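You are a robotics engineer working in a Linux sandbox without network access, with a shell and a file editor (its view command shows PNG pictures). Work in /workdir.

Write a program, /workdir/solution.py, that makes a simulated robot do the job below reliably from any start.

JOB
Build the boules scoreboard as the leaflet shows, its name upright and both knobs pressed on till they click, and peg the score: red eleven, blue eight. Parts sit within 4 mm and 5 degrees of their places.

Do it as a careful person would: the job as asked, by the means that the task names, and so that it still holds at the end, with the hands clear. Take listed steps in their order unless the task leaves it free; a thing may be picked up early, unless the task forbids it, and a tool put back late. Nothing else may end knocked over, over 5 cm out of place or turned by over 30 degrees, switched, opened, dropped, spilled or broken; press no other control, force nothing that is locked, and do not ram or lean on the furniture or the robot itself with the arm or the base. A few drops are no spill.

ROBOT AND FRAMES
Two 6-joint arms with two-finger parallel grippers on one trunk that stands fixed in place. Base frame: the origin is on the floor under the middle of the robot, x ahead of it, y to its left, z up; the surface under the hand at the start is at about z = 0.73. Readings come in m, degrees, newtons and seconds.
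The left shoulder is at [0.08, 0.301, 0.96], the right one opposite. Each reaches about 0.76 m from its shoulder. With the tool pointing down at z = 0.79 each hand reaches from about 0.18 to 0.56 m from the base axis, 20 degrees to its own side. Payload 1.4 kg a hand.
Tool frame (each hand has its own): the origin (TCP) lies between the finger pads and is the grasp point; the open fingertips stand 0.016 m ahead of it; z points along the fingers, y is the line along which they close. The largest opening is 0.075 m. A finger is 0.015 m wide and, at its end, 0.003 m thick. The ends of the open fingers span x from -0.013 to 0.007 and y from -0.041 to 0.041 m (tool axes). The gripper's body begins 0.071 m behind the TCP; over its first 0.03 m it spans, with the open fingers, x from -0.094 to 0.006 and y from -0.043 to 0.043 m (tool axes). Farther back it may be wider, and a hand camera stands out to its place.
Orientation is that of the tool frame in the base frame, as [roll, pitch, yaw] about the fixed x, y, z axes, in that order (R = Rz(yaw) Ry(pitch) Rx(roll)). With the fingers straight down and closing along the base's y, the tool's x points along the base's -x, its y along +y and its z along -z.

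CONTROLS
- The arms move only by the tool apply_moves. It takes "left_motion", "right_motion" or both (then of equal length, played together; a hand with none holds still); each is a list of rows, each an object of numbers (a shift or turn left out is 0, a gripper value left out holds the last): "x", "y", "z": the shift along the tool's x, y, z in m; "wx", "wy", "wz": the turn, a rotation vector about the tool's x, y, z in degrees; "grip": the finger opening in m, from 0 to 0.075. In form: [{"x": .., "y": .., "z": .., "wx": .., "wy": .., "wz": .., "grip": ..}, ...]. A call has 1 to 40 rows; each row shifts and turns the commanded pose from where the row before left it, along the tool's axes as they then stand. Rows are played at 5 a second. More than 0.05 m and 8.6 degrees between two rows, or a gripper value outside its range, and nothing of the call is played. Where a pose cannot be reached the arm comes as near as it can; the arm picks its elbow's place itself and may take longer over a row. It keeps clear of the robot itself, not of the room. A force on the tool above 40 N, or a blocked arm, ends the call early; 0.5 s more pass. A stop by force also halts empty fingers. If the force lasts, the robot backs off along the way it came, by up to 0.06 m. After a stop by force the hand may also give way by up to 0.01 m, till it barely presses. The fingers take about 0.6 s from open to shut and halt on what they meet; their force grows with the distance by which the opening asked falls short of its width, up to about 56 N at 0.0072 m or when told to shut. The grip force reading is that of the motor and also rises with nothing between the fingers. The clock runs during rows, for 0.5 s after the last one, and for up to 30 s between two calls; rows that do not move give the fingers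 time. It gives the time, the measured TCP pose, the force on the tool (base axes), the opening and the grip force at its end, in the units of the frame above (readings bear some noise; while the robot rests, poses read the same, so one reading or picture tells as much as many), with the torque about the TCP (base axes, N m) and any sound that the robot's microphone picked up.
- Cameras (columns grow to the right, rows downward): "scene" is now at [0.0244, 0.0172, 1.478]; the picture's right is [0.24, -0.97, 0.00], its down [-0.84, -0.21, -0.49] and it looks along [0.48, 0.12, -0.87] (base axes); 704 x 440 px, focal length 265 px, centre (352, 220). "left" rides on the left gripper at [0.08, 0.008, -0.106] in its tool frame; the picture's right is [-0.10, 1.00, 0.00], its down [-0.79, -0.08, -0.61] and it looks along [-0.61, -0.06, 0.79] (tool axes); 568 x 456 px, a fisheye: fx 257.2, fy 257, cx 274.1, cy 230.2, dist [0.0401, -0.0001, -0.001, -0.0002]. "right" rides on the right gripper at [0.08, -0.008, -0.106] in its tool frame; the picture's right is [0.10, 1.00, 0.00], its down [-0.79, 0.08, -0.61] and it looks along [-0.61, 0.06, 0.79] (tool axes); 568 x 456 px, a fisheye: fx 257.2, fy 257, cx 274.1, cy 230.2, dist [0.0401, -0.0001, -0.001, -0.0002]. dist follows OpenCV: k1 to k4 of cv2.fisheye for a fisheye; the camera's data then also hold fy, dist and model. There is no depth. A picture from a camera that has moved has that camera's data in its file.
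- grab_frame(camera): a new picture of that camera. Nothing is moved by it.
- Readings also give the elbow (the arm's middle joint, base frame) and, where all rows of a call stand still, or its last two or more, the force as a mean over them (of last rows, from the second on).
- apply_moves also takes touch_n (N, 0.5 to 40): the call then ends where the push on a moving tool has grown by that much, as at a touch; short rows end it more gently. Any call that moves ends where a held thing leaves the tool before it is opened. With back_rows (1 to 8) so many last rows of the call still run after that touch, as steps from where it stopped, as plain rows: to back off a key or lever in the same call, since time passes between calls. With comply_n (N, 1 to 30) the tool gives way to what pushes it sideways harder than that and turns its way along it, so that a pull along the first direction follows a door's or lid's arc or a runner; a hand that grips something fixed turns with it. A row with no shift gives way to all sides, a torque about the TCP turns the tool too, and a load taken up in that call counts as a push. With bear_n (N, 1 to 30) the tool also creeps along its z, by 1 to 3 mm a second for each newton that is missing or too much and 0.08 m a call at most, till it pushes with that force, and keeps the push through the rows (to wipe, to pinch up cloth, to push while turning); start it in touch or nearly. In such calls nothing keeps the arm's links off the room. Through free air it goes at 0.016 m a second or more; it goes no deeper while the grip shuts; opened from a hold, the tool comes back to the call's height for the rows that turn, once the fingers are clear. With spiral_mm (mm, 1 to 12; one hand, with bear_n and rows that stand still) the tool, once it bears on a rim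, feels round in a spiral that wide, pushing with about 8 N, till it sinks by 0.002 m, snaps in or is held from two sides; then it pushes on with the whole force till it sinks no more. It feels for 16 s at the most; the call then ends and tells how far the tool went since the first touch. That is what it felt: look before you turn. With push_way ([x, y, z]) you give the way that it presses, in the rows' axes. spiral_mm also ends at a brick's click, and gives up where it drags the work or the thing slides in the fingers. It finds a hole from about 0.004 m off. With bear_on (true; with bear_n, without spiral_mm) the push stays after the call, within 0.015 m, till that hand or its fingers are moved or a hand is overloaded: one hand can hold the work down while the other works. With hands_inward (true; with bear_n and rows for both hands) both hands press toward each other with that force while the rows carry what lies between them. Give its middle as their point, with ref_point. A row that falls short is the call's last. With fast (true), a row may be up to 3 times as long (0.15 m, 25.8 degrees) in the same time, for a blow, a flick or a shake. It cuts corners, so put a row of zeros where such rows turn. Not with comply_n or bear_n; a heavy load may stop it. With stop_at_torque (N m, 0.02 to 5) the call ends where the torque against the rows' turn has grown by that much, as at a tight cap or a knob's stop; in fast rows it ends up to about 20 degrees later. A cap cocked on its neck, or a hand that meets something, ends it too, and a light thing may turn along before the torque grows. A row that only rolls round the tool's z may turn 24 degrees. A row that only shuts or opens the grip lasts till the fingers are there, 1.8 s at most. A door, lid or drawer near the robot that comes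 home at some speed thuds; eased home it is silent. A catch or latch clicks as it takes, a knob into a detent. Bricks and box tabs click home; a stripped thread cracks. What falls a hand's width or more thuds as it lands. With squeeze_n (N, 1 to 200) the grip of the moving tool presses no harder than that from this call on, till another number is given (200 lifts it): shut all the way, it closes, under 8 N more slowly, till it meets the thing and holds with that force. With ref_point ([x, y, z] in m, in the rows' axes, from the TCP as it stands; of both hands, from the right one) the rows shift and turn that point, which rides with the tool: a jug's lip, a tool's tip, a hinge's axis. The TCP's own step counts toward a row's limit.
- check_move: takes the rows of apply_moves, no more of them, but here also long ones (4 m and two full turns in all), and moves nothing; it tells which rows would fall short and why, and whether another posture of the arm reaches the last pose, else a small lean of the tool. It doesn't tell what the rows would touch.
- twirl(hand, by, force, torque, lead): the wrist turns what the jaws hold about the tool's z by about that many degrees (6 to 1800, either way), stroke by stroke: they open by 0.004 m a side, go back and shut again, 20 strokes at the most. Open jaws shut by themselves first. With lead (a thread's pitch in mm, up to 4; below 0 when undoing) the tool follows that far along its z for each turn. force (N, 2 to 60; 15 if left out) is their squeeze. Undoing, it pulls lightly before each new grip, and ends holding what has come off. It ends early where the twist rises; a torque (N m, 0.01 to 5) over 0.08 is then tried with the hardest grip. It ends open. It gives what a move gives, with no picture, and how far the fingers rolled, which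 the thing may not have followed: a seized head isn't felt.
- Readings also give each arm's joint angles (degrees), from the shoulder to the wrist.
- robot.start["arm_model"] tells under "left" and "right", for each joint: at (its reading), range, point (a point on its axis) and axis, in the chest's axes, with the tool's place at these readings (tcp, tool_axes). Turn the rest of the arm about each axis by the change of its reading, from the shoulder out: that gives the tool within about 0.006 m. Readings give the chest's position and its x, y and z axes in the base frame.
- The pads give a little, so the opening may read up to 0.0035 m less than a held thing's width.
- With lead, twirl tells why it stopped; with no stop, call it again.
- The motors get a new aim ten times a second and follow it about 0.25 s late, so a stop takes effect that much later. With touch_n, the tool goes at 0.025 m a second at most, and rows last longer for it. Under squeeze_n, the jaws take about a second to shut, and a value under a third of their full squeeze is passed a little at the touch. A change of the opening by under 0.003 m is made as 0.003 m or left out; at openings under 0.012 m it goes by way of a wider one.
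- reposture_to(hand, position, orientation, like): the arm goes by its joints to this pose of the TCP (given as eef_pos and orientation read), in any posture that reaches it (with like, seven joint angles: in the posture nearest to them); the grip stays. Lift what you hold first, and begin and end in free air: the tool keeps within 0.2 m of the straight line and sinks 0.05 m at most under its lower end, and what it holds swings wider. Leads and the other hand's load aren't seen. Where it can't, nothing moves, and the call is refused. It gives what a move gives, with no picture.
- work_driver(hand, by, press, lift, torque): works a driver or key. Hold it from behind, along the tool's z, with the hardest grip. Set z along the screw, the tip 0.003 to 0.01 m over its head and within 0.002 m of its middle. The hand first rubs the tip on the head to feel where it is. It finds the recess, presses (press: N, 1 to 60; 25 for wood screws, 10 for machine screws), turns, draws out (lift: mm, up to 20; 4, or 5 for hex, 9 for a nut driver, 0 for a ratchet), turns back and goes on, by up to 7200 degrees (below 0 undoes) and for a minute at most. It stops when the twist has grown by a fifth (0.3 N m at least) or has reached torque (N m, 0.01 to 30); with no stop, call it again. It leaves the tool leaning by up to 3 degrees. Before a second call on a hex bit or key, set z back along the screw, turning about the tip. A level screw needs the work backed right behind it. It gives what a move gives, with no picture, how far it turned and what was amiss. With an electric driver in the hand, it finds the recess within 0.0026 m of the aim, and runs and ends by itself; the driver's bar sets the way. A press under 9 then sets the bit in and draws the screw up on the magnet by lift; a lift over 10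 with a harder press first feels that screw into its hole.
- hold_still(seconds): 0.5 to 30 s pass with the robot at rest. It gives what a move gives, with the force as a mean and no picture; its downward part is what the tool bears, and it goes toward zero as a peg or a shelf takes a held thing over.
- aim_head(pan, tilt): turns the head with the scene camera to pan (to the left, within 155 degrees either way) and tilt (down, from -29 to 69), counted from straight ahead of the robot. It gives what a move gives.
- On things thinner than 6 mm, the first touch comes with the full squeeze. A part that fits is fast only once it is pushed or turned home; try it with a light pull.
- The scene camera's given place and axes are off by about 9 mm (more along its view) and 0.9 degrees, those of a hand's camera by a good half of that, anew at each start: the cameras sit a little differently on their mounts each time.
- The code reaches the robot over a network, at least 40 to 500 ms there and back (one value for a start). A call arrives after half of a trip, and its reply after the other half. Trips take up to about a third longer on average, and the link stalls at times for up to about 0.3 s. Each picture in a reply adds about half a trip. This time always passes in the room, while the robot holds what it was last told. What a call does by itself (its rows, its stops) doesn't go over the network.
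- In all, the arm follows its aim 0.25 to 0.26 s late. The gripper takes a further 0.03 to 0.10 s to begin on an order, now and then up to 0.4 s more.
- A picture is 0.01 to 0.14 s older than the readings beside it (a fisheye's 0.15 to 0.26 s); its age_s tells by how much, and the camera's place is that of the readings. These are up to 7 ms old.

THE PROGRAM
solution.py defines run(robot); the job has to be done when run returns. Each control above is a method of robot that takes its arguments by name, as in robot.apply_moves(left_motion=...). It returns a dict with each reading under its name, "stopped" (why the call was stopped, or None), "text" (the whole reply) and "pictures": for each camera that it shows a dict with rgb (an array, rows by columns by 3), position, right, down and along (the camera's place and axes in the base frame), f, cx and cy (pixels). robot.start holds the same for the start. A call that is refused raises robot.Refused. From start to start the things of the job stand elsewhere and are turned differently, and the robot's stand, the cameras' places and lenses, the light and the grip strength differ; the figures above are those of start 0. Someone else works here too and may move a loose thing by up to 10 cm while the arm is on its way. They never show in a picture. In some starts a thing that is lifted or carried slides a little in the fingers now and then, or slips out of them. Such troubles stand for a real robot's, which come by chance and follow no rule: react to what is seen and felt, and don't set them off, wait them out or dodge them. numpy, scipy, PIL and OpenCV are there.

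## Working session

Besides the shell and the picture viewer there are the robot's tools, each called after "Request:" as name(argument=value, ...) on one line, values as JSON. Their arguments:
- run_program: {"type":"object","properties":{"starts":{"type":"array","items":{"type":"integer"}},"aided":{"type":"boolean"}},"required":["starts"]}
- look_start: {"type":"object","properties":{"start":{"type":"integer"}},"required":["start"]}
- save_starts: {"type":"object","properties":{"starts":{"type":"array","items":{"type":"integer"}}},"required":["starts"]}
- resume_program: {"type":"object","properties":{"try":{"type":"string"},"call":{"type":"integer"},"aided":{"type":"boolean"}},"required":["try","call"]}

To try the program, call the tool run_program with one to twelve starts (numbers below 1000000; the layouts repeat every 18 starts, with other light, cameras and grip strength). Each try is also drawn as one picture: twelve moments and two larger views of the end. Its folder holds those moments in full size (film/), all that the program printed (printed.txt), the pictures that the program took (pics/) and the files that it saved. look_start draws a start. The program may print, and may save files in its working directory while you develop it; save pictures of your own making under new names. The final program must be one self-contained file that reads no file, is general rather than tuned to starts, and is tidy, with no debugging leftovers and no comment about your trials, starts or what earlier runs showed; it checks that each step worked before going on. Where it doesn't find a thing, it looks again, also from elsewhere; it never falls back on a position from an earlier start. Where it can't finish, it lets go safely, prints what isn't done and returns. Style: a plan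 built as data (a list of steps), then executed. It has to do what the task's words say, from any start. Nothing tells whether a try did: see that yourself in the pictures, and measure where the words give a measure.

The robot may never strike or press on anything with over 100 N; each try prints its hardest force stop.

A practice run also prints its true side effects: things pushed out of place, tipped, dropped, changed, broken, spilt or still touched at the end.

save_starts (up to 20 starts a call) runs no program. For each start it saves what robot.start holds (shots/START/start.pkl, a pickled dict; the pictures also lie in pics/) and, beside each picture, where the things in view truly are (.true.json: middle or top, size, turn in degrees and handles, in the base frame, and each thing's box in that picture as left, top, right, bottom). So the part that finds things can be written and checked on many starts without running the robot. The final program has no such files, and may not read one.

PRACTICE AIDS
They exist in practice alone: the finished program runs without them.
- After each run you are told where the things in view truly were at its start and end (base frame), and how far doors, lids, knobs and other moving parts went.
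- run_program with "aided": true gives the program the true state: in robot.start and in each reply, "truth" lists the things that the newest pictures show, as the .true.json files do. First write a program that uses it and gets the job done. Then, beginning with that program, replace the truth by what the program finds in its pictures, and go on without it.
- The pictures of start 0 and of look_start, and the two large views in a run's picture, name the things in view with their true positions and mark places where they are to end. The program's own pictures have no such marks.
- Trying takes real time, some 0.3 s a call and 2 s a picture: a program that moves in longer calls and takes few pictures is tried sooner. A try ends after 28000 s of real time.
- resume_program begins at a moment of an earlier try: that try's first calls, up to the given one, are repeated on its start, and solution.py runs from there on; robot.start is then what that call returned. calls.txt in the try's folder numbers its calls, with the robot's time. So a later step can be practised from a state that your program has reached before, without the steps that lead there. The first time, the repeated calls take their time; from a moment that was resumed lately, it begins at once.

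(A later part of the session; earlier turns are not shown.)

```bash
cd /workdir; sed -n 1,260p src/h_job.py
```

```text
# ---------------------------------------------------------------- the job

# Looks over the table: how far each arm is turned outward, and how far the hands lean.
SURVEY = [((35, 5), 28), ((-5, -30), 28), ((-35, 10), 0), ((10, -35), 0), ((70, 35), 25), ((35, -5), 5)]
CLEARLY = 2.0            # the merit of a thing that is seen beyond doubt


def seat_pose(things, name):
    """Where a part belongs, going by the parts that it goes into."""
    seat = SEATS[name]
    poses = [things[base].pose @ inv(SEATS[base].pose) @ seat.pose for base in seat.bases]
    if len(poses) == 1:
        return poses[0]
    left, right = (apply(pose, tip + seat.depth * Z) for pose, tip in zip(poses, seat.tips))
    x, z = unit(right - left), unit(sum(poses)[:3, 2])
    return frame([x, np.cross(z, x), z], (left + right) / 2 - seat.depth * z)


def nearest_twin(kind, pose, other):
    """Of the turns that leave a thing the same, the one that takes its pose nearest to another."""
    return kind.twins[np.argmin(apart(pose @ kind.twins, other)[1])]


def misfit(things, body):
    """How far a part is out of its seat, and how far off its line."""
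    seat, home = SEATS[body.name], seat_pose(things, body.name)
    tip, way = np.mean(seat.tips, 0), np.array(seat.way)
    offset = apply(inv(home) @ body.pose @ inv(nearest_twin(body.kind, home, body.pose)), tip) - tip
    return -offset @ way, norm(np.cross(offset, way))


def engaged(things, body):
    """Whether a part is at least a little way into its seat."""
    if body.name == "foot":
        return False
    out, aside = misfit(things, body)
    return -0.02 < out < SEATS[body.name].depth - 0.001 and aside < 0.008


class Fitting:
    """A held part on the way into its seat, where it is to be let go so far short."""

    def __init__(self, things, arm, twin, short):
        self.things, self.arm, self.twin, self.short = things, arm, twin, short
        self.body, self.seat = arm.load, SEATS[arm.load.name]
        if engaged(things, self.body):
            self.twin = nearest_twin(self.body.kind, self.home, self.body.pose)

    @property
    def home(self):
        return seat_pose(self.things, self.body.name)

    @property
    def way(self):
        return self.home[:3, :3] @ self.seat.way

    @property
    def tip(self):
        """In the tool's frame."""
        return apply(self.body.rel @ inv(self.twin), np.mean(self.seat.tips, 0))

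    @property
    def out(self):
        """How far the part has still to go."""
        return (apply(self.aim(0.0), self.tip) - apply(self.arm.tool.pose, self.tip)) @ self.way

    def aim(self, out):
        """The tool's pose with the part in line with its seat and so far out of it."""
        return move(-out * self.way) @ self.home @ self.twin @ inv(self.body.rel)


class Job(Mover):
    """What the plan's steps do, and how they are checked."""

    def __init__(self, world):
        super().__init__(world)
        self.things, self.table = world.things, None
        self.placed, self.doubted = set(), set()
        self.surveyed = self.inspected = False

    # ------------------------------------------------------------ checks

    def is_surveyed(self):
        return self.surveyed

    def has_site(self):
        return self.table is not None

    def knows_all(self):
        return all(body.known for body in self.things.values())

    def has_room(self):
        return self.has_site() and (any(arm.load for arm in self.world.arms) or not self.obstacles())

    def is_placed(self, name):
        if name != "foot" or not self.has_site():
            return name in self.placed
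        distance, degrees = apart(self.things[name].pose, self.table.site)
        return self.things[name].parent is None and distance < 0.02 and degrees < 8

    def is_inspected(self):
        return self.inspected

    def obstacles(self):
        """Loose parts on the board's site, but for the one whose turn it is."""
        turns = [name for name in SEATS if not self.is_placed(name)]
        return [body for body in self.table.loose() if [body.name] != turns[:1] and self.table.in_the_way(body, self.table.site)]

    # ------------------------------------------------------------ finding things

    def look(self, *cameras, target=None):
        """New pictures; loose things that aren't where they were are sought in them, the target most readily."""
        world, views = self.world, self.world.look(*cameras)
        for body in world.known():
            if body.parent is None and sum(map(world.merit, world.family(body))) < (0 if target and target.rides_on(body) else -1.2):
                world.search(body, views, (*body.centre[:2], 0.16))
        if any(body.seated for body in world.known()):
            self.table.site = self.things["foot"].pose
        return views

    def survey(self):
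        """Looks over the table with the arms out of the way, then from the hands; what no hand saw clearly counts as not found."""
        world, sure = self.world, set()
        loose = [body for name, body in self.things.items() if name not in IN_HOLDER]
        for arm in world.arms:
            self.travel(arm, arm.polar(-arm.chain.side * heading(arm.tool.pose[:3, 3] - arm.chain.base), 0.2, 0.99, 10))
            self.park(arm)
        views = self.look("scene")
        for body in loose:
            world.search(body, views)
        for k, (outwards, lean) in enumerate(SURVEY):
            for arm, outward in sorted(zip(world.arms, outwards), key=lambda pair: -pair[1]):
                self.travel(arm, arm.polar(outward, 0.28, 1.02, lean, 20 * (-1) ** (k + 1)))
            views = self.look(*HANDS)
            sure = {body for body in loose if body.known and world.merit(body) > (-0.5 if body in sure else CLEARLY)}
            for body in set(loose) - sure:
                self.lose(body, tumbled=False)
            sure |= {body for body in loose if body not in sure and world.search(body, views) and world.merit(body) > CLEARLY}
            if k >= 2 and len(sure) == len(loose):
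                break
        for body in set(loose) - sure:
            self.lose(body, tumbled=False)
        self.surveyed = True

    def choose_site(self):
        self.table = Table(self.world, self.random)
        self.table.choose_site()

    def lose(self, body, tumbled=True):
        body.tumbled |= tumbled
        for member in self.world.family(body):
            member.known = False
            self.placed.discard(member.name)

    def find(self):
        """Looks for a lost thing where it was last, and then farther and farther from there."""
        body = next(body for body in self.things.values() if not body.known)
        last = np.r_[body.centre[:2], TABLE]
        x, y = grid((0.3, 0.52), np.arange(-0.4, 0.7, 0.2))
        places = [body.centre, last] + sorted(np.c_[x, y, np.full(len(x), TABLE)], key=lambda place: norm(place - last))
        for k, place in enumerate(places):
            across, wide = place + self.random.normal(size=3), np.outer((-1, 1), (0.04 if k == 0 else 0.12) * Y)
            for arm in self.world.arms:
                if not arm.load and not self.observe(arm, place + wide, across):
                    self.park(arm)
                across = arm.camera.pose[:3, 3]
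            if self.recognise(body, self.look(*HANDS, "scene")):
                return
        raise Trouble("can't find the " + body.name)

    def recognise(self, body, views):
        """Whether the pictures show a lost thing in the holder, in its seat or lying loose."""
        world, holder = self.world, self.things["holder"]
        if body.name in IN_HOLDER:
            pose = holder.pose @ move(np.array(IN_HOLDER[body.name]) * MM)
            if apart(pose, body.pose)[0] < 0.25 and world.spot(body, views, holder, [pose], spread(1.5, 2)):
                return True
        bases = SEATS[body.name].bases if body.name in SEATS else ()
        if bases and all(map(self.is_placed, bases)) and misfit(self.things, body)[1] < 0.04 and self.spot_seated(body, views):
            return True
        return world.search(body, views)

    def spot_seated(self, body, views):
        """Whether the pictures show a part in its seat, however deep."""
        seat, home = SEATS[body.name], seat_pose(self.things, body.name)
        poses = [home @ move(-out * np.array(seat.way)) for out in np.arange(0, min(seat.depth, 0.06), 0.006)]
        return self.world.spot(body, views, self.things[seat.bases[0]], poses, spread((0.6, 0.6, 3), 1))

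    # ------------------------------------------------------------ taking and leaving

    def take(self, body, leg):
        """Takes a part up, or only grips it if it is in its seat; where it has been moved, nothing is taken."""
        arm, planned, lifts = leg.arm, body.pose @ leg.twin, not body.seated
        opening = leg.grip.width + 2 * body.kind.spare
        self.park(self.other(arm))
        self.fingers(arm, opening)
        self.travel(arm, arm.angles(planned @ leg.grip.pose @ shift(z=-STANDOFF)))
        for back, tolerance in ((0.028, 0.004), (0.018, 0.0015)):
            self.look(arm.hand, target=body)
            self.check_place(body)
            pose = body.pose @ nearest_twin(body.kind, body.pose, planned)
            distance, degrees = apart(pose, planned)
            if distance > 0.02 or degrees > 12:
                return
            tool = pose @ leg.grip.pose
            self.settle(arm, tool @ shift(z=-back), tolerance, tool[:3, 2])
        self.doubted.discard(body)
        self.approach(arm, tool, 0.0013)
        if self.fingers(arm, 0.0, squeeze_n=body.kind.squeeze)["stopped"]:
            self.fingers(arm, 0.0, squeeze_n=min(body.kind.squeeze, 7))
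            self.fingers(arm, 0.0, squeeze_n=body.kind.squeeze)
        if not -0.005 < arm.gap - leg.grip.width < 0.003:
            self.fingers(arm, max(opening, arm.gap + 0.008))
            self.lose(body)
            self.back_off(arm)
            raise Trouble("missed the " + body.name)
        # The pads centre the thing and square it up.
        held = leg.grip.pose @ twist(untwist(inv(tool) @ arm.tool.pose) * (1, 0, 1, 0, 1, 0))
        body.settle(arm.tool, inv(held), in_pads(held, 1.5, 2) + spread(0.3, 0.8))
        arm.load, arm.burden, arm.grip = body, body.kind.weight, held
        if lifts:
            self.approach(arm, shift(z=LIFT) @ arm.tool.pose, 0.007)
        self.look_at_load(arm, arm.hand)

    def check_place(self, body):
        """A part that doesn't show where it is thought to be is sought from elsewhere before the fingers go there."""
        if self.world.merit(body) < 0 and body not in self.doubted:
            self.doubted.add(body)
            holder = self.things["holder"]
            gone = body.parent is holder and sum(map(self.world.merit, self.world.family(holder))) < 0
            self.lose(holder if gone else body, tumbled=False)
            raise Trouble("the " + body.name + " isn't where it was")

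    def look_at_load(self, arm, *cameras, moved=True):
        """New pictures of a held part, which may have slid in the fingers if it has been moved."""
        self.check_load(arm)
        if moved:
            arm.load.loosen(in_pads(inv(arm.load.rel), 1.5, 1.5))
        self.look(*cameras, target=self.things["foot"])
        self.check_load(arm)

    def check_load(self, arm):
        body = arm.load
        if arm.gap < min(grip.width for grip in body.kind.grips) / 3:
            arm.load, arm.burden = None, 0.0
            self.world.lay(body, body.pose, LOOSE)
            self.lose(body)
            raise Trouble("the " + body.name + " slipped out")

    def release(self, arm):
        """Opens the fingers and draws them back."""
        body, arm.load = arm.load, None
        self.fingers(arm, arm.gap + 2 * body.kind.spare)
        self.back_off(arm)

    def put(self, arm, pose):
        """Lays the held thing down on the table in a pose."""
        body = arm.load
```

```bash
cd /workdir; sed -n 261,500p src/h_job.py
```

```text
        self.park(self.other(arm))
        self.travel(arm, arm.angles(shift(z=LIFT) @ pose @ arm.hold))
        self.look_at_load(arm, arm.hand)
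        self.settle(arm, shift(z=0.018) @ pose @ arm.hold, 0.003, Z)
        self.approach(arm, shift(z=-0.001) @ pose @ arm.hold, 0.0025)
        self.relax(arm)
        body.tumbled &= bool(body.failures)
        self.world.lay(body, at_rest(body, body.pose), LAID)
        self.release(arm)
        self.look(arm.hand, target=body)

    def set_down(self, arm):
        """Leaves a held part in its seat if it is part way in, the slate in its holder, and others on a free spot."""
        body, holder = arm.load, self.things["holder"]
        if engaged(self.things, body):
            return self.leave(Fitting(self.things, arm, None, 0.0))
        try:
            if body.name == "slate":
                slot = Stop(body.kind, holder.pose @ move(np.array(IN_HOLDER["slate"]) * MM))
                leg = Transfer(self.world.arms, body, set(self.world.known()) - {holder}).anywhere([slot])
            else:
                leg = self.next_leg(body, aside=True)[1]
        except NoGrip:
            # It is lowered to the table as it hangs from the hand.
            spheres, tool, body.tumbled = self.space(arm).spheres, hand_axes(lean=15), True
            tool = shift(z=0.002 - (apply(tool, spheres[:, :3])[:, 2] - spheres[:, 3]).min()) @ tool
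            leg = Transfer(self.world.arms, body, self.world.known()).anywhere(self.table.spots(body, rest=tool @ inv(arm.hold)))
        self.put(arm, leg.stop.poses[leg.choice])

    # ------------------------------------------------------------ putting together

    def insert(self, fitting):
        across, clicks = fitting.arm.camera.pose[:3, 3], self.world.clicks
        for _ in range(3):
            if not engaged(self.things, fitting.body):
                across = self.line_up(fitting, across)
            if self.enter(fitting) or not self.withdraw(fitting):
                break
        else:
            fitting.body.tumbled = True
            raise Trouble("the " + fitting.body.name + " won't go in")
        try:
            if fitting.seat.clicks and fitting.out < 0.006:
                self.press(fitting)
        finally:
            if self.world.clicks > clicks and fitting.seat.clicks:
                self.placed.add(fitting.body.name)
            self.leave(fitting)
        if not self.verify(fitting.body):
            raise Trouble("the " + fitting.body.name + " isn't home")

    def line_up(self, fitting, across):
        """Holds a part just before its seat, watched by the other hand across a line of sight; where that one looked from."""
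        arm, seat, watcher, home = fitting.arm, fitting.seat, self.other(fitting.arm), fitting.home
        if apart(arm.tool.pose, fitting.aim(seat.depth + 0.01))[0] > 0.02:
            self.park(watcher)
            self.travel(arm, arm.angles(fitting.aim(seat.depth + 0.02)))
            across = arm.camera.pose[:3, 3]
        swept = [(shape, move(fitting.way * deeper) @ T) for shape, T in arm.solids() for deeper in (0.02, fitting.out)]
        self.observe(watcher, apply(home, np.array(seat.tips)) - seat.depth * fitting.way, across, swept)
        for first, above, tolerance in ((True, 0.01, 0.003), (False, 0.007, 0.0013)):
            self.look_at_load(arm, *HANDS, moved=first)
            if apart(home, fitting.home)[0] > 0.02:
                raise Trouble("the board has moved")
            self.settle(arm, fitting.aim(seat.depth + above), tolerance, fitting.way, fitting.tip)
        self.glide(arm, fitting.aim(seat.depth - 0.002), 0.05)
        return watcher.camera.pose[:3, 3]

    def enter(self, fitting):
        """Feels a part into its seat; whether it went in far enough to be let go."""
        arm, seat, stalls, stirs, least = fitting.arm, fitting.seat, 0, 0, fitting.out
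        while stalls < 4 and stirs < 15:
            out = fitting.out
            inside = seat.depth - out
            if misfit(self.things, fitting.body)[1] > 0.009:
                return False
            if out < fitting.short + (0.003 if stalls > 1 or fitting.short else 0.002 if stalls else 0.0015):
                if not fitting.short and not seat.clicks:
                    self.bed(fitting)
                return True
            if inside > 0.003 and not stalls:
                self.glide(arm, fitting.aim(max(out - min(2 * inside, 0.02), fitting.short - 0.003)), 0.1)
            else:
                radius, stirs = 0.001 if inside > 0.003 else 0.002 + 0.001 * stalls, stirs + 1
                self.stir(arm, fitting.aim(out), fitting.tip, fitting.way, seat.touch * (1 + stalls / 2), radius, seat.sway)
            stalls, least = 0 if fitting.out < least - 0.001 else stalls + 1, min(least, fitting.out)
            if stirs % 4 == 3:
                self.look_at_load(arm, *HANDS)
                stirs, least = stirs + 1, fitting.out
        return engaged(self.things, fitting.body) and fitting.out < max(*seat.slides, min(seat.depth / 2, 0.015))

    def bed(self, fitting):
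        """Bears on a part till it goes no deeper."""
        for _ in range(4):
            out = fitting.out
            self.stir(fitting.arm, fitting.aim(out), fitting.tip, fitting.way, 1.7 * fitting.seat.touch, 0.0005, fitting.seat.sway)
            if fitting.out > out - 0.001:
                break

    def withdraw(self, fitting):
        """Works a part back out of its seat; whether it came free."""
        arm, seat, stalls = fitting.arm, fitting.seat, 0
        while stalls < 4 and fitting.out < seat.depth + 0.005:
            out = fitting.out
            self.glide(arm, fitting.aim(out + 0.012), 0.1)
            if fitting.out < out + 0.004:
                self.stir(arm, fitting.aim(fitting.out), fitting.tip, fitting.way, -seat.touch, 0.001, seat.sway)
            stalls += fitting.out < out + 0.004
        return stalls < 4

    def press(self, fitting):
        """Presses ever harder till it clicks, as long as something holds against it."""
        arm, q, clicks = fitting.arm, fitting.arm.angles(fitting.aim(0.0)), self.world.clicks
        rest = arm.orders([q], rubs=False)[0]
        for force in np.arange(6, min(arm.strength(q) + 3, 36), 2.5):
            if self.world.clicks == clicks and fitting.out > -0.005 - 0.0004 * force:
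                self.play(arm, np.linspace(arm.order, rest + arm.strain(q, force * fitting.way, fitting.tip), 4)[1:])

    def leave(self, fitting):
        """Lets go of a part in its seat."""
        body, base = fitting.body, self.things[fitting.seat.bases[0]]
        if not fitting.short:
            self.relax(fitting.arm, 0.5 * fitting.seat.touch * fitting.way)
        out = fitting.out if fitting.out > fitting.short + 0.004 else 0.0
        depth = 0.4 if body.name in self.placed else 3.0
        body.settle(base, inv(base.pose) @ move(-out * fitting.way) @ fitting.home, spread((0.5, 0.5, depth), 0.8))
        self.release(fitting.arm)

    def verify(self, body):
        """Looks whether a part is home, from other sides if need be; a knob is home once it has clicked."""
        base, seen = self.things[SEATS[body.name].bases[0]], 0
        for arm in (None, *self.world.arms):
            if arm:
                self.observe(arm, np.array([body.centre]), self.other(arm).camera.pose[:3, 3], thing=body)
            views = self.look(*HANDS)
            if SEATS[body.name].clicks:
                return body.name in self.placed
            if self.world.merit(body) > 0 or self.spot_seated(body, views):
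                seen += 1
                if misfit(self.things, body)[0] < 0.0025:
                    body.settle(base, inv(base.pose) @ seat_pose(self.things, body.name), spread(0.4, 0.6))
                    self.placed.add(body.name)
                    return True
        self.placed.discard(body.name)
        if not seen:
            self.lose(body)
        return False

    # ------------------------------------------------------------ whole steps

    def next_leg(self, body, aside):
        """The goal of a part's way and its next leg; a part that is only put aside goes where it will be handy."""
        name, site = body.name, self.table.site
        goal = seat_stop(name, site @ SEATS[name].pose if aside or name == "foot" else seat_pose(self.things, name))
        if body.parent is None:
            self.world.lay(body, at_rest(body, body.pose), LAID)
        transfer = Transfer(self.world.arms, body, self.world.known())
        if not aside:
            return goal, transfer.plan(goal, lambda: [] if body.seated or engaged(self.things, body) else self.table.spots(body))
        goal.things = self.table.standing(name, site)
        try:
            return goal, transfer.plan(goal, lambda: self.table.spots(body), direct=False)
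        except NoGrip:
            return goal, transfer.anywhere(self.table.spots(body))

    def bring(self, name, aside=False):
        """Takes a part to its place, or only out of the way; one that is still in the hand is taken anew if it can be."""
        body, self.inspected = self.things[name], False
        for arm in self.world.arms:
            if arm.load and not arm.load.name == name == "slate":
                self.set_down(arm)
        if body.seated and not body.failures and self.verify(body):
            return
        for _ in range(10):
            if not body.known:
                raise Trouble("lost the " + name)
            goal, leg = self.next_leg(body, aside)
            try:
                if leg.arm.load is not body:
                    self.take(body, leg)
                elif leg.stop is goal and name != "foot":
                    return self.insert(Fitting(self.things, leg.arm, goal.twins[leg.choice], goal.slides[leg.choice]))
                else:
                    self.put(leg.arm, leg.stop.poses[leg.choice])
                    if aside or leg.stop is goal:
                        return
            except Trouble:
                body.failures.append((leg.arm, leg.grip.pose))
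                raise
        raise Trouble("too many regrasps")

    def place(self, name):
        """Brings a part to its place; where no grip does, the things that lie nearest to it are moved."""
        try:
            self.bring(name)
        except NoGrip:
            body = self.things[name]
            for arm in self.world.arms:
                if arm.load:
                    self.set_down(arm)
            near = [other for other in self.table.loose() if other is not body and self.world.crowded(body, body.pose, 0.05, [other])]
            if near:
                self.bring(near[self.random.integers(len(near))].name, aside=True)
            raise

    def clear_site(self):
        for body in self.random.permutation(self.obstacles()):
            self.bring(body.name, aside=True)

    def inspect(self):
        """Looks at the whole board from its front."""
        points = apply(self.things["foot"].pose, [(-0.08, -0.03, 0.02), (0.08, 0.0, 0.2)])
        for arm in self.world.arms:
            self.park(arm)
        for arm in self.world.arms:
            self.observe(arm, points, apply(self.things["foot"].pose, X))
        self.look(*HANDS, "scene")
        unseen = [self.things[name] for name in SEATS if name != "foot" and self.world.merit(self.things[name]) <= 0]
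        self.inspected = all([self.verify(body) for body in unseen])

    def stand_down(self):
        """Lets go of whatever is held, and draws the hands back."""
        for arm, _ in itertools.product(self.world.arms, range(3)):
            try:
                if arm.load:
                    self.check_load(arm)
                    self.set_down(arm)
                self.park(arm)
            except Trouble as trouble:
                print("while letting go:", trouble)
```

```bash
cd /workdir/dev; cat trace.py; echo ------; cat fake.py; echo ------; cat /tmp/ed.py; ls; cat x1.py
```

```text
# ---- development only
import pickle, time, traceback, sys
np.set_printoptions(precision=2, suppress=True, linewidth=200)

class Logged:
    def __init__(self, robot):
        self._r, self._f = robot, open('log.pkl', 'wb')
        self.start, self.Refused, self.n, self.pics, self.clock, self.truth = robot.start, robot.Refused, 0, 0, 0.0, {}
        pickle.dump(('start', {}, robot.start), self._f)
    def note(self, *a):
        pickle.dump(('note', a, None), self._f); self._f.flush()
    def __getattr__(self, name):
        def call(**kw):
            self.n += 1
            try:
                r = getattr(self._r, name)(**kw)
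            except self.Refused as e:
                pickle.dump((name, kw, {'refused': str(e)}), self._f); say('REFUSED', e)
                raise
            s = dict(r); self.clock = r.get('clock', self.clock)
            s['pictures'] = {c: dict(p, rgb=cv2.imencode('.png', np.asarray(p['rgb']))[1]) for c, p in r.get('pictures', {}).items()}
            if name != 'grab_frame': s.pop('truth', None)
            else:
                th = r.get('truth') or []
                self.truth[kw['camera']] = th['things'] if isinstance(th, dict) else th
            pickle.dump((name, kw, s), self._f); self._f.flush()
            odd = [k + ': ' + str(v) for k, v in r.items() if 'joints allow' not in k and 'so far' not in k and not k.startswith(('left_', 'right_', 'chest', 'head')) and k not in ('text', 'pictures', 'truth', 'clock', 'stopped')]
            if name != 'grab_frame' and (odd or r['stopped']): say('REPLY', r['stopped'], odd)
            return r
        return call

LOG, DEPTH, TRACE, T0 = None, 0, None, time.time()
def say(*a):
    global TRACE
    TRACE = TRACE or open('trace.txt', 'w')
    print('%4d %4.0f %4.0f' % (LOG.n, LOG.clock, time.time() - T0), ' ' * DEPTH, *a, file=TRACE, flush=True)

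def brief(a):
    if isinstance(a, Body): return a.name
    if isinstance(a, Arm): return a.hand
    if isinstance(a, Leg): return '%s grip %s z%s' % (a.arm.hand, (a.grip.pose[:3, 3] * 1e3).round(), a.grip.pose[:3, 2].round(2))
    if isinstance(a, Fitting): return '%s short %.0f strength %.0f' % (a.body.name, a.short * 1e3, a.arm.strength(a.arm.angles(a.aim(0.0))))
    if isinstance(a, (str, float, int, bool)): return str(a)
    return ''

def traced(cls, name, after=None):
    f = getattr(cls, name)
    def g(self, *a, **k):
        global DEPTH
        if after is None: say(name, *[brief(x) for x in a], *['%s=%s' % (n, brief(v)) for n, v in k.items()])
        DEPTH += 1; n0 = LOG.n
        try:
            r = f(self, *a, **k)
        except Trouble as e:
            say('!', name, repr(e)); raise
        finally:
            DEPTH -= 1
        if after: after(self, r, LOG.n - n0, *a, **k)
        return r
    setattr(cls, name, g)

def snapshot(w):
    return dict(things={n: (b.pose, b.known, getattr(b.parent, 'name', None) if isinstance(b.parent, Body) else 'hand' if b.parent else None) for n, b in w.things.items()},
                cameras={n: c.pose for n, c in w.cameras.items()}, tools={a.hand: a.tool.pose for a in w.arms}, q={a.hand: a.q for a in w.arms})

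def off_seat(job, body):
    if body.name not in SEATS or body.name == 'foot' or not job.table: return ''
    S = seat_pose(job.things, body.name); F = job.things['foot'].pose[:3, :3]
    if norm(S[:3, 3] - body.pose[:3, 3]) > 0.22: return ''
    P = min((body.pose @ t for t in body.kind.twins), key=lambda P: apart(P, S)[1])
    return '%s off %s rot %s' % (body.name, F.T @ (P[:3, 3] - S[:3, 3]) * 1e3, np.degrees(F.T @ untwist(P @ inv(S))[3:]))

def after_look(job, views, n, *cams, target=None):
    w = job.world; LOG.note('look', cams, snapshot(w))
    short = lambda n: n[0] + n.split()[-1][:3] if ' ' in n else n[:4]
    say('look', ','.join(cams), ' '.join('%s %s' % (short(b.name), '/'.join('%.0f' % (100 * f.quality) + ('!' if f.surprise > 20 else '') for f in b.fits)) for b in w.known() if b.fits),
        *[off_seat(job, b) for b in w.known() if (b.parent and not isinstance(b.parent, Body)) or (b.seated and b.name not in job.placed)])

def after_settle(job, r, n, arm, pose, tolerance, way, point=(0, 0, 0)):
    say('settle', n, 'miss', ((apply(arm.tool.pose, point) - apply(pose, point)) * 1e3).round(1), 'deg %.2f' % apart(pose, arm.tool.pose)[1], 'trim', arm.trim.round(1))

FIT = None
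def state(job, arm):
    f = FIT
    if f is None or f.arm is not arm or arm.load is not f.body: return ''
    R = f.home[:3, :3]; A = f.aim(0.0)
    return 'tip %s rot %s' % ((R.T @ (apply(arm.tool.pose, f.tip) - apply(A, f.tip)) * 1e3).round(1), np.degrees(R.T @ untwist(arm.tool.pose @ inv(A))[3:]).round(1))

def after_glide(job, r, n, arm, pose, pace=0.25):
    say('glide miss', ((arm.tool.pose[:3, 3] - pose[:3, 3]) * 1e3).round(1), 'deg %.1f' % apart(pose, arm.tool.pose)[1], state(job, arm))

def after_stir(job, r, n, arm, pose, point, way, force, radius, sway=0):
    say('stir %.1fN r%.0f' % (force, radius * 1e3), state(job, arm))

def after_relax(job, r, n, arm, force=None):
    say('relax', state(job, arm))

def after_play(job, r, n, arm, *a, **k):
    if sys._getframe(2).f_code.co_name == 'press': say('push', state(job, arm), 'F', r[arm.hand + '_force'], 'lead', (arm.order - arm.joints.q).round(1))

_fit = Fitting.__init__
def _fit2(self, *a, **k):
    global FIT
    _fit(self, *a, **k); FIT = self
Fitting.__init__ = _fit2

def after_fingers(job, r, n, arm, gap, **k):
    say('fingers %.1f -> %.1f force %.0f' % (gap * 1e3, arm.gap * 1e3, r[arm.hand + '_gripper_force']))

def after_search(w, r, n, body, *a, **k):
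    say('search', body.name, r, body.centre[:2] * 1e3 if r else '')

def world_state(w):
    M = w.kalman.members
    return dict(P=w.kalman.P.copy(), whites={n: w.whites.get(c) for n, c in w.cameras.items()}, loads=[(a.load and a.load.name, a.burden, a.grip) for a in w.arms], gaps=[a.gap for a in w.arms],
                members=[(m.values, m.way, m.q) if isinstance(m, Joints) else (M.index(m.parent) if m.parent else None, m.rel, getattr(m, 'known', None)) for m in M])
EVENTS, LOOKING = [], False
def log_states():
    settle, look = Frame.settle, Job.look
    def settle2(self, parent, rel, covariance):
        if isinstance(self, Body) and not LOOKING and self.name != 'jaws':
            M = self.kalman.members; EVENTS.append((LOG.n, self.name, M.index(parent) if parent else None, rel, covariance))
        settle(self, parent, rel, covariance)
    def look2(job, *cams, **k):
        global LOOKING
        LOG.note('state', cams, dict(world_state(job.world), events=list(EVENTS), site=job.table and job.table.site, placed=set(job.placed), tumbled=[b.name for b in job.things.values() if b.tumbled])); EVENTS.clear(); LOOKING = True
        try: return look(job, *cams, **k)
        finally: LOOKING = False
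    Frame.settle, Job.look = settle2, look2
def install():
    log_states()
    for n in ('survey', 'take', 'put', 'insert', 'enter', 'bring', 'release', 'observe', 'clear_site', 'find', 'withdraw', 'press', 'set_down', 'verify', 'inspect', 'lose', 'stand_down', 'place'):
        if hasattr(Job, n): traced(Job, n)
    traced(Job, 'look', after_look); traced(Job, 'settle', after_settle); traced(Job, 'glide', after_glide); traced(Job, 'fingers', after_fingers)
    traced(Job, 'stir', after_stir); traced(Job, 'relax', after_relax); traced(Job, 'play', after_play)
    traced(World, 'search', after_search); traced(World, 'spot', lambda w, r, n, body, *a: say('spot', body.name, r))
    for s in PLAN: s.action = getattr(Job, s.action.__name__)
    traced(Table, 'choose_site', lambda t, r, n: say('site', t.site[:2, 3], heading(t.site[:3, 0])))

real_run = run
def run(robot):
    global LOG
    LOG = Logged(robot); install()
    try:
        experiment(LOG)
    except Exception:
        say(traceback.format_exc()); print(traceback.format_exc()[-300:])
------
"""A kinematic stand-in: perfect arms, no pictures. Tests the planning."""
from w import *
import traceback
class FakeRobot:
    class Refused(Exception): pass
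    def __init__(s,start):
        s.start=start; s.cmd={h:read_pose(start,h) for h in HANDS}; s.gap={h:OPEN for h in HANDS}; s.width=0; s.t=0
    def reply(s):
        r={'stopped':None,'text':'','clock':s.t}
        for h in HANDS:
            r[h+'_eef_pos']=s.cmd[h][:3,3]; r[h+'_orientation']=Rotation.from_matrix(s.cmd[h][:3,:3]).as_euler('xyz',degrees=True); r[h+'_finger_gap']=s.gap[h]; r[h+'_gripper_force']=0; r[h+'_force']=np.zeros(3)
        return r
    def apply_moves(s,**k):
        for h in HANDS:
            for row in k.get(h+'_motion',[]):
                v=[row.get(n,0) for n in ('x','y','z','wx','wy','wz')]
                assert norm(v[:3])<=0.05 and norm(v[3:])<=8.6, v
                s.cmd[h]=s.cmd[h]@twist(np.r_[v[:3],np.radians(v[3:])]); s.t+=0.2
                if 'grip' in row: s.gap[h]=row['grip'] or s.width
        s.t+=0.5
        return s.reply()
    def hold_still(s,seconds): s.t+=seconds; return s.reply()
def fake_job(i,jog=None):
    w=ideal(i); r=FakeRobot(w.robot.start); w.robot=r; Arm.FRICTION=np.full(6,1e-6); Arm.strain=lambda *a:np.zeros(6)
    job=Job(w); job.log=[]
    for a in w.arms: a.read(r.reply())
    if not w.things['leaflet'].known: w.things['leaflet'].rel=shift(0.7,0.25,.73)@turn(Z,-90)@shift(y=-.096); w.things['leaflet'].known=True
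    def look(*c,**k):
        r.t+=1; job.looks+=len(c)
        for b in w.known(): b.fits=[Fit(0,0,0,1,100,0)]
        return []
    job.looks=0; job.look=look
    take=job.take
    def take2(body,leg): r.width=leg.grip.width; job.log.append(body.name[0]+body.name.split()[-1][:2]+':'+leg.arm.hand[0]); return take(body,leg)
    job.take=take2
    def enter(f): job.glide(f.arm,f.aim(f.short)); return True
    job.enter=enter; job.press=lambda f:(setattr(w,'clicks',w.clicks+1),job.log.append('%.0fN'%f.arm.strength(f.arm.q)))
    return job
def site(job,i):
    f='/tmp/site%d.pkl'%i
    if os.path.exists(f) and not os.environ.get('SITE'): job.table.site=pickle.load(open(f,'rb'))
    else: job.table.choose_site(); pickle.dump(job.table.site,open(f,'wb'))
    job.random=job.table.random=np.random.default_rng(2)
_route=Space.route
def route(s,a,b,r):
    try: return _route(s,a,b,r)
    except NoWay:
        E=np.array([a,b]); print('noway',s.arm.hand,E.round(),s.arm.pose(E)[:,:3,3],'gaps',s.gaps(E),'free',s.freedom(E),flush=True); globals().update(NW=(s,a,b)); raise
Space.route=route
def go(i):
    job=fake_job(i); w=job.world; t0=time.time(); out=''
    try:
        for a in w.arms:
            job.play(a,a.orders(np.linspace(a.q,a.polar(-a.chain.side*heading(a.tool.pose[:3,3]-a.chain.base),0.2,0.99,10),20))); job.park(a)
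        job.surveyed=True; job.table=Table(w,job.random); site(job,i); S=job.table.site; out+='(%.2f %.2f) %.0f %.0fs '%(*S[:2,3],heading(S[:3,0]),time.time()-t0)
        if os.environ.get('JOG'):
            n=np.random.default_rng(int(os.environ['JOG'])+i).normal(size=3); job.table.site=S@shift(*n[:2]*0.005)@turn(Z,n[2]*2)
        left=execute(job,PLAN); job.stand_down()
        if left: out+=' FAIL '+left[0].words
    except Trouble as e: out+=' FAIL %r in %s '%(e,[f.name for f in traceback.extract_tb(e.__traceback__)][1:])
    return '%d: %s n=%d %s | robot %.0fs pics %d cpu %.0fs'%(i,out,len(job.log),' '.join(job.log),w.robot.t,job.looks,time.time()-t0)
if __name__=='__main__':
    from multiprocessing import Pool
    for o in Pool(2).imap(go,[int(a) for a in sys.argv[1:]] or range(18)): print(o,flush=True)
------
def sub(f,a,b,n=1):
    f='/workdir/src/'+[g for g in __import__('os').listdir('/workdir/src') if g.startswith(f+'_')][0]
    s=open(f).read(); assert s.count(a)>=1,(f,a); assert n!=1 or s.count(a)==1,('many',a); open(f,'w').write(s.replace(a,b))
def cut(f,a,z,b):
    """replaces from a up to (not including) z"""
    f='/workdir/src/'+[g for g in __import__('os').listdir('/workdir/src') if g.startswith(f+'_')][0]
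    s=open(f).read(); assert s.count(a)==1,(f,a,s.count(a)); i=s.index(a); j=s.index(z,i+1) if z else len(s); open(f,'w').write(s[:i]+b+s[j:])
C004.pkl
an2.py
ba.py
ba004.pkl
build.sh
c.py
cam.py
dv.py
dv2.py
ex1.py
ex2.py
exlib.py
f
fake.py
fing.pkl
fing.py
fo.py
fr.py
hb.py
hb2.py
hb3.py
hb4.py
k.py
k1.py
k2.py
k3.py
kb.py
kb0.py
kin.py
lib.py
logwrap.py
mk.py
mont.py
nm.py
off.py
pg.py
q.py
s.py
selfmap.py
shape.py
site_t.py
sm.py
sm2.py
src_t.py
stat.pkl
survey.py
t.py
t1.py
t10.py
t11.py
t12.py
t13.py
t2.py
t3.py
t4.py
t5.py
t6.py
t7.py
t8.py
t9.py
tr
trace.py
u1.py
u10.py
u11.py
u12.py
u13.py
u14.py
u15.py
u2.py
u3.py
u4.py
u5.py
u6.py
u7.py
u8.py
u9.py
v.py
w.py
w0.py
x1.py
x2.py
x3.py

def experiment(robot):
    real_run(robot)
```

```bash
cd /workdir/dev; cat w.py; echo -----; cat k3.py; echo ----; cat kb.py; echo; cat k2.py; ls /workdir/runs | tail -30
```

```text
import os
os.environ['OMP_NUM_THREADS']=os.environ['OPENBLAS_NUM_THREADS']='1'
from lib import *
cv2.setNumThreads(1)
for f in sorted(glob.glob('/workdir/src/[a-z]_*.py')): exec(compile(open(f).read(),f,'exec'))
def lying(x,y,yaw,z,c,cx=0): return shift(x,y,z)@turn(Z,yaw)@turn(X,-90)@shift(x=-cx,z=-c)
def place(t):
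    n=t['name']; x,y,z=t['centre']; yaw=t['yaw']
    if n=='red score post': return 'red',lying(x,y,yaw,.739,.0885,.003)
    if n=='blue score post': return 'blue',lying(x,y,yaw,.739,.0885,-.003)
    if n=='score peg': return 'peg',lying(x,y,yaw,.737,-.001)
    if 'leaflet' in n: return 'leaflet',shift(x,y,.73)@turn(Z,yaw)@shift(y=-.096)
    k={'scoreboard foot':'foot','name bar':'bar','ball knob':'knob','slate holder':'holder','slate':'slate','chalk stick':'chalk','jack ball':'jack'}.get(n)
    return k,shift(x,y,t['foot_top_z'][0]+.015*(k=='jack'))@turn(Z,yaw)
def overlay(v,bodies=None,sc=2,crop=None,up=True):
    im=cv2.resize(v.picture.rgb.astype(np.uint8),None,fx=sc,fy=sc,interpolation=cv2.INTER_CUBIC)
    for b in v.world.known() if bodies is None else bodies:
        M=inv(v.camera.pose)@b.pose; rows=v._outline(b,M)
        for a,c in zip(v.picture.project(apply(M,rows[:,:3])),rows[:,3]):
            cv2.circle(im,(int(((a[0]+0.5)*sc-0.5)*8),int(((a[1]+0.5)*sc-0.5)*8)),5,(0,255,0) if c else (0,255,255),-1,cv2.LINE_AA,3)
    if crop: im=im[int(crop[1]*sc):int(crop[3]*sc),int(crop[0]*sc):int(crop[2]*sc)]
    return im[::-1,::-1].copy() if v.picture.bend is not None and up else im
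class Stub:
    def __init__(s,start): s.start=start
def truth_world(i):
    start,P,T=survey(i); w=World(Stub(start)); free=dict(w.things)
    for t in sorted(T,key=lambda t:t['name']!='slate holder'):
        k,p=place(t); n=[n for n in free if PARTS[n]==k][0]; b=free.pop(n)
        if b.parent is None: w.lay(b,p,spread((1,1,.1),(.05,.05,.7)))
        b.known=True
    return w,P,T
def replay(i,hook):
    w,P,T=truth_world(i)
    for cam,p,r in P:
        for a in w.arms: a.read(r)
        v=View(w,w.cameras[cam],p); w.track(v); hook(w,cam,v)
    return w
def rect(v,T,xr,yr,res,step=0.02):
    xs=np.arange(xr[0],xr[1],res); ys=np.arange(yr[1],yr[0],-res)
    G=np.stack(list(np.meshgrid(xs,ys))+[np.zeros((len(ys),len(xs)))],-1)
    im=Image.fromarray(cv2.remap(v.picture.rgb,v.pixels(apply(T,G.reshape(-1,3))).reshape(len(ys),-1,2).astype(np.float32),None,cv2.INTER_CUBIC).clip(0,255).astype(np.uint8)); d=ImageDraw.Draw(im)
    for x in np.arange(np.ceil(xr[0]/step),xr[1]/step)*step:
        u=(x-xr[0])/res; d.text((u+1,0),'%d'%round(x*1000),fill=(255,0,255))
        for y in np.arange(np.ceil(yr[0]/step),yr[1]/step)*step:
            t=(yr[1]-y)/res; d.line([u-2,t,u+2,t],fill=(0,255,0)); d.line([u,t-2,u,t+2],fill=(0,255,0))
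    for y in np.arange(np.ceil(yr[0]/step),yr[1]/step)*step: d.text((0,(yr[1]-y)/res-5),'%d'%round(y*1000),fill=(255,0,255))
    return im
def ideal(i):
    w,P,T=truth_world(i)
    for arm in w.arms: arm.joints.values[:]=0; arm.tool.rel=np.eye(4); arm.joints.correct(0)
    for n in IN_HOLDER: w.things[n].known=True
    return w
STATES={}
def calls(run):
    """(n, name, kw, reply) and the last note before"""
    L=load(f'/workdir/runs/{run}/log.pkl'); out=[None]; notes={}
    for n,a,r in L[1:]:
        if n=='note': (STATES.setdefault(run,{}) if a[0]=='state' else notes)[len(out)-1]=a
        else: out.append((n,a,r))
    return L[0][2],out,notes
def joint_log(run,hand):
    st,C,_=calls(run); ch=Chain(st,hand); cmd=read_pose(st,hand); out={}
    for k,c in enumerate(C):
        if c is None or c[0] not in('apply_moves','hold_still') or 'refused' in c[2]: continue
        rows=c[1].get(hand+'_motion',[]); path=[]
        for row in rows:
            v=[row.get(n,0) for n in ('x','y','z','wx','wy','wz')]; cmd=cmd@twist(np.r_[v[:3],np.radians(v[3:])]); path.append(ch.angles(cmd))
        if c[2]['stopped'] and rows: cmd=read_pose(c[2],hand)
        out[k]=dict(order=ch.angles(cmd),q=ch.angles(read_pose(c[2],hand)),rows=len(rows),path=path,t=c[2]['clock'],F=np.r_[c[2][hand+'_force'],c[2][hand+'_moment']],ja=c[2][hand+'_joint angles'])
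    return ch,out
def pic(c):
    cam=c[1]['camera']; p=dict(c[2]['pictures'][cam]); p['rgb']=cv2.imdecode(p['rgb'],1); return p
def restore(run,k,cache={}):
    """world as after the look that ended with call k; views of that look"""
    if run not in cache: cache[run]=calls(run)
    st,C,N=cache[run]
    k=min(j for j in N if j>=k and N[j][0]=='look'); _,cams,S=N[k]
    class W0(World):
        def track(s,v): pass
    w=W0(Stub(st)); del W0.track
    last=[c[2] for c in C[1:k+1] if 'left_eef_pos' in c[2]][-1]
    for a in w.arms:
        a.read(last); a.joints.true=S['q'][a.hand]; a.tool.parent=None; a.tool.rel=S['tools'][a.hand]
    for n,c in w.cameras.items(): c.parent=None; c.rel=S['cameras'][n]
    for n,b in w.things.items(): b.parent=None; b.rel,b.known=S['things'][n][:2]
    return w,[View(w,w.cameras[c[1]['camera']],pic(c)) for c in C[k-len(cams)+1:k+1]]
def zoom(v,point,half=60,sc=4,lines=True,bodies=None):
    c=v.pixels(np.array([point]))[0]; H,W=v.picture.rgb.shape[:2]
    x=int(np.clip(c[0],half,W-half)); y=int(np.clip(c[1],half,H-half))
    return overlay(v,bodies if lines else [],sc,(x-half,y-half,x+half,y+half))
class Replay:
    class Refused(Exception): pass
    def __init__(s,st,C): s.start,s.C,s.n=st,C,0
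    def __getattr__(s,name):
        def call(**k):
            s.n+=1; c=s.C[s.n]; assert c[0]==name,(s.n,c[0],name)
            return dict(c[2],pictures={c[1]['camera']:pic(c)}) if name=='grab_frame' else c[2]
        return call
def revive(run,k,cache={}):
    """a Job as it was before the look that holds call k (or the next one); job.cams names that look's cameras"""
    if run not in cache: cache[run]=calls(run)
    st,C,N=cache[run]; SS=STATES[run]
    k=min(j for j in SS if j+1+len(SS[j][1])>=k); _,cams,S=SS[k]
    track=World.track; World.track=lambda s,v:None
    job=Job(World(Replay(st,C))); World.track=track; w=job.world; w.robot.n=k; job.cams=cams; M=w.kalman.members
    n=len(S['P']); 
    for m,d in zip(M,S['members']):
        if isinstance(m,Joints): m.values,m.way,m.q=d; m.terms=m._terms(m.q); m.correct(0.0)
        else:
            m.parent=None if d[0] is None else M[d[0]]; m.rel=d[1]
            if d[2] is not None: m.known=d[2]
    w.kalman.P=S['P'].copy(); w.whites={w.cameras[n]:v for n,v in S['whites'].items() if v is not None}
    for a,(l,b,g),gap in zip(w.arms,S['loads'],S['gaps']): a.load,a.burden,a.grip,a.gap=(w.things[l] if l else None),b,g,gap
    job.placed=set(S.get('placed',()))
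    for nm in S.get('tumbled',()): w.things[nm].tumbled=True
    if S['site'] is not None: job.table=Table(w,job.random); job.table.site=S['site']
    return job
def onward(job,run):
    """moves a revived job on to its next look; False at the end"""
    w=job.world; r=w.robot; SS=STATES[run]; later=[j for j in SS if j>=r.n]
    if not later: return False
    k=min(later); _,job.cams,S=SS[k]; M=w.kalman.members; ev=list(S['events'])
    while True:
        while ev and ev[0][0]<=r.n:
            _,name,par,rel,cov=ev.pop(0); w.things[name].settle(None if par is None else M[par],rel,cov)
        if r.n>=k: break
        r.n+=1; rep=r.C[r.n][2]
        if 'left_eef_pos' in rep:
            for a in w.arms: a.read(rep)
    for m,d in zip(M,S['members']):
        if isinstance(m,Body): m.known=d[2]
    for a,(l,b,g) in zip(w.arms,S['loads']): a.load,a.burden,a.grip=(w.things[l] if l else None),b,g
    return True
def verbose():
    f=World._follow
    def g(s,v,b):
        n=len(b.fits); P=b.pose; c=v.camera.pose; f(s,v,b)
        if len(b.fits)>n:
            t=b.fits[-1]; print('  %-11s q %.2f len %3.0f surprise %4.1f shift'%(b.name,t.quality,t.length,t.surprise),(P[:3,:3]@t.shift[:3]*1e3).round(1),np.degrees(P[:3,:3]@t.shift[3:]).round(1),'cam moved',((v.camera.pose-c)[:3,3]*1e3).round(1))
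    World._follow=g
-----
from k2 import *
def lcases(run):
    st,R=records(run)
    for r in R:
        held=[v[0][:3,3] for n,v in r['S']['things'].items() if 'knob' in n and v[2]=='hand']
        for t in r['knobs']:
            if abs(t['centre'][2]-0.744)<0.0016 and all(norm(h-t['centre'])>0.04 for h in held): yield st,r,t
def srch(w,v,p):
    b=setup(w,p); rows=v._outline(b,inv(v.camera.pose)@b.pose); d=norm(v.camera.pose[:3,3]-b.centre)
    if len(rows)<35 or d>0.3: return None
    b.known=False; b.tumbled=True; w.adopt=lambda *a:None; w.lay=lambda b,pose,c:setattr(b,'rel',pose)
    ok=w.search(b,[v],(p[0],p[1],0.06)); b.known=True
    return b,ok,d
def up(run):
    L=pickle.load(open('/tmp/klab.pkl','rb'))[run]; out=[]
    for st,r,t in list(cases(run))[::3]:
        p=L.get(tuple(t['centre']))
        if p is None: continue
        w,v=build(st,r); s=srch(w,v,p)
        if s: b,ok,d=s; out.append(('%d_%s:%d'%(int(run[:3]),run[9:],r['k']),d,ok,b.pose[2,2]>0.9,norm(b.centre[:2]-p)*1e3,b.centre[2]))
    return out
def ly(run):
    out=[]
    for st,r,t in lcases(run):
        w,v=build(st,r); p=np.array(t['centre'])+np.median(offset(r),0); s=srch(w,v,p)
        if s:
            b,ok,d=s; im=cv2.resize(zoom(v,p,int(7/d),2,ok,[b]),(190,190)); cv2.putText(im,'%s:%d %s'%(run[9:],r['k'],'-' if not ok else 'UP' if b.pose[2,2]>.9 else '%.0f'%heading(b.pose[:3,2])),(3,14),0,0.5,(255,0,255),1); out.append(im)
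    return out
if __name__=='__main__':
    from multiprocessing import Pool
    if 'u' in sys.argv[1]:
        R=sum(Pool(2).map(up,RUNS,1),[]); A=np.array([r[1:] for r in R],float)
        print(len(A),'missed',(A[:,1]==0).sum(),'lying',((A[:,1]==1)&(A[:,2]==0)).sum(),'err>4',((A[:,1]==1)&(A[:,2]==1)&(A[:,3]>4)).sum())
        print([(r[0],round(r[1],2),r[2],bool(r[3]),round(r[4]),round(r[5],3)) for r in R if not(r[2] and r[3] and r[4]<4)])
    if 'l' in sys.argv[1]: hstack(sum(Pool(2).map(ly,RUNS,1),[]),cols=10)
----
from w import *
class W0(World):
    def track(s,v): pass
def records(run):
    st,R=pickle.load(open('/tmp/kb_%s.pkl'%run,'rb')); return st,R
def build(st,r,cache={}):
    if cache.get('run')!=r['run']: cache.update(run=r['run'],w=W0(Stub(st)))
    w=cache['w']; S=r['S']
    for a in w.arms:
        a.gap=r['last'][a.hand+'_finger_gap']; a.joints.true=S['q'][a.hand]; a.tool.parent=None; a.tool.rel=S['tools'][a.hand]
    for n,c in w.cameras.items(): c.parent=None; c.rel=S['cameras'][n]
    for n,b in w.things.items(): b.parent=None; b.rel,b.known=S['things'][n][:2]
    return w,View(w,w.cameras[r['cam']],dict(r['pic'],rgb=cv2.imdecode(r['pic']['rgb'],1)))
RUNS=[os.path.basename(r)[3:-4] for r in sorted(glob.glob('/tmp/kb_*.pkl'))]

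from kb import *
exec(open(os.environ['VAR']).read()) if os.environ.get('VAR') else None
NAMES={'scoreboard foot':'foot','slate holder':'holder'}
def offset(r):
    d=[]
    for t in r['truth']:
        if t['name'] in NAMES and r['S']['things'][NAMES[t['name']]][1]:
            e=r['S']['things'][NAMES[t['name']]][0][:3,3]-t['centre']; e[2]=0
            if norm(e)<0.02: d.append(e)
    return d
def setup(w,p):
    ks=[w.things['first knob'],w.things['second knob']]; b=min(ks,key=lambda b:norm(b.pose[:2,3]-p[:2]))
    b.rel=shift(p[0],p[1],TABLE); b.known=True
    o=ks[b is ks[0]]
    if norm(o.pose[:3,3]-b.pose[:3,3])<0.029: o.known=False
    return b
def cases(run):
    st,R=records(run)
    for r in R:
        held=[v[0][:3,3] for n,v in r['S']['things'].items() if 'knob' in n and v[2]=='hand']
        for t in r['knobs']:
            if abs(t['centre'][2]-0.747)<0.0006 and all(norm(h-t['centre'])>0.04 for h in held): yield st,r,t
def label(run):
    G={}; off=[]
    for st,r,t in cases(run): off+=offset(r)
    off=np.median(off,0)
    for st,r,t in cases(run):
        w,v=build(st,r); p=np.array(t['centre'])+off; b=setup(w,p)
        f=v.match(b,b.pose,spread((4,4,.1),.1))
        if f and f.length>40: G.setdefault(tuple(t['centre']),[]).append(((b.pose@twist(f.shift))[:2,3],f.quality*f.length))
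    out={}
    for c,g in G.items():
        P=np.array([a for a,_ in g]); W=np.array([b for _,b in g]); m=P[np.argmax([(W*np.exp(-(norm(P-p,axis=1)/0.002)**2)).sum() for p in P])]
        for _ in range(3): u=W*np.exp(-(norm(P-m,axis=1)/0.002)**2); m=u@P/u.sum()
        if len(g)>=3: out[c]=m
    return out
def test(run):
    L=pickle.load(open('/tmp/klab.pkl','rb'))[run]; out=[]; rnd=np.random.default_rng(0)
    for st,r,t in cases(run):
        p=L.get(tuple(t['centre']))
        if p is None: continue
        w,v=build(st,r); b=setup(w,p); P0=b.pose; eye=v.camera.pose[:3,3]; c=b.centre; d=norm(eye-c)
        rows=v._outline(b,inv(v.camera.pose)@P0)
        if len(rows)<25: continue
        e=rnd.normal(size=2)*0.003; f=v.match(b,P0@shift(*e),spread((4,4,.1),.1))
        err=norm(np.cross(apply(P0@shift(*e)@twist(f.shift),b.shape.middle)-c,unit(eye-c)))*1e3 if f else 99
        f0=v.match(b,P0,spread((1,1,.1),.1))
        a=rnd.uniform(0,6.3); Pn=P0@shift(np.cos(a)*.022,np.sin(a)*.022); fn=v.match(b,Pn,spread((2,2,.1),.1))
        Pf=P0@shift(np.cos(a)*.06,np.sin(a)*.06); ff=v.match(b,Pf,spread((4,4,.1),.1))
        q=lambda f:f.quality if f and f.length>25 else np.nan
        out.append(('%d_%s:%d'%(int(run[:3]),run[9:],r['k']),b.name,d,unit(eye-c)[2],err,q(f),q(f0),q(fn),q(ff)))
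    return out
if __name__=='__main__':
    from multiprocessing import Pool
    if sys.argv[1]=='label': pickle.dump(dict(zip(RUNS,Pool(2).map(label,RUNS,1))),open('/tmp/klab.pkl','wb'))
    else:
        R=sum(Pool(2).map(test,RUNS,1),[]); pickle.dump(R,open('/tmp/kres_%s.pkl'%sys.argv[1],'wb')); A=np.array([r[2:] for r in R])
        pc=lambda x,*p:' '.join('%.2f'%v for v in np.nanpercentile(x,p))
        for nm,m in (('close',A[:,0]<0.2),('far',A[:,0]>=0.2)):
            a=A[m]; print(sys.argv[1],nm,len(a),'err med %.2f >2: %.3f >3: %.3f'%(np.median(a[:,2]),(a[:,2]>2).mean(),(a[:,2]>3).mean()),'| q true',pc(a[:,4],1,5,25,50),'| near',pc(a[:,5],50,90,99),'| off',pc(a[:,6],50,90,99))
015_start23
015_start25
015_start26
015_start28
015_start29
015_start31
015_start33
015_start35
016_start18
016_start19
016_start21
016_start22
016_start23
016_start25
016_start26
016_start29
016_start33
016_start35
017_start36
017_start38
017_start39
017_start40
017_start41
017_start42
017_start43
017_start45
017_start47
017_start48
017_start50
017_start51
```

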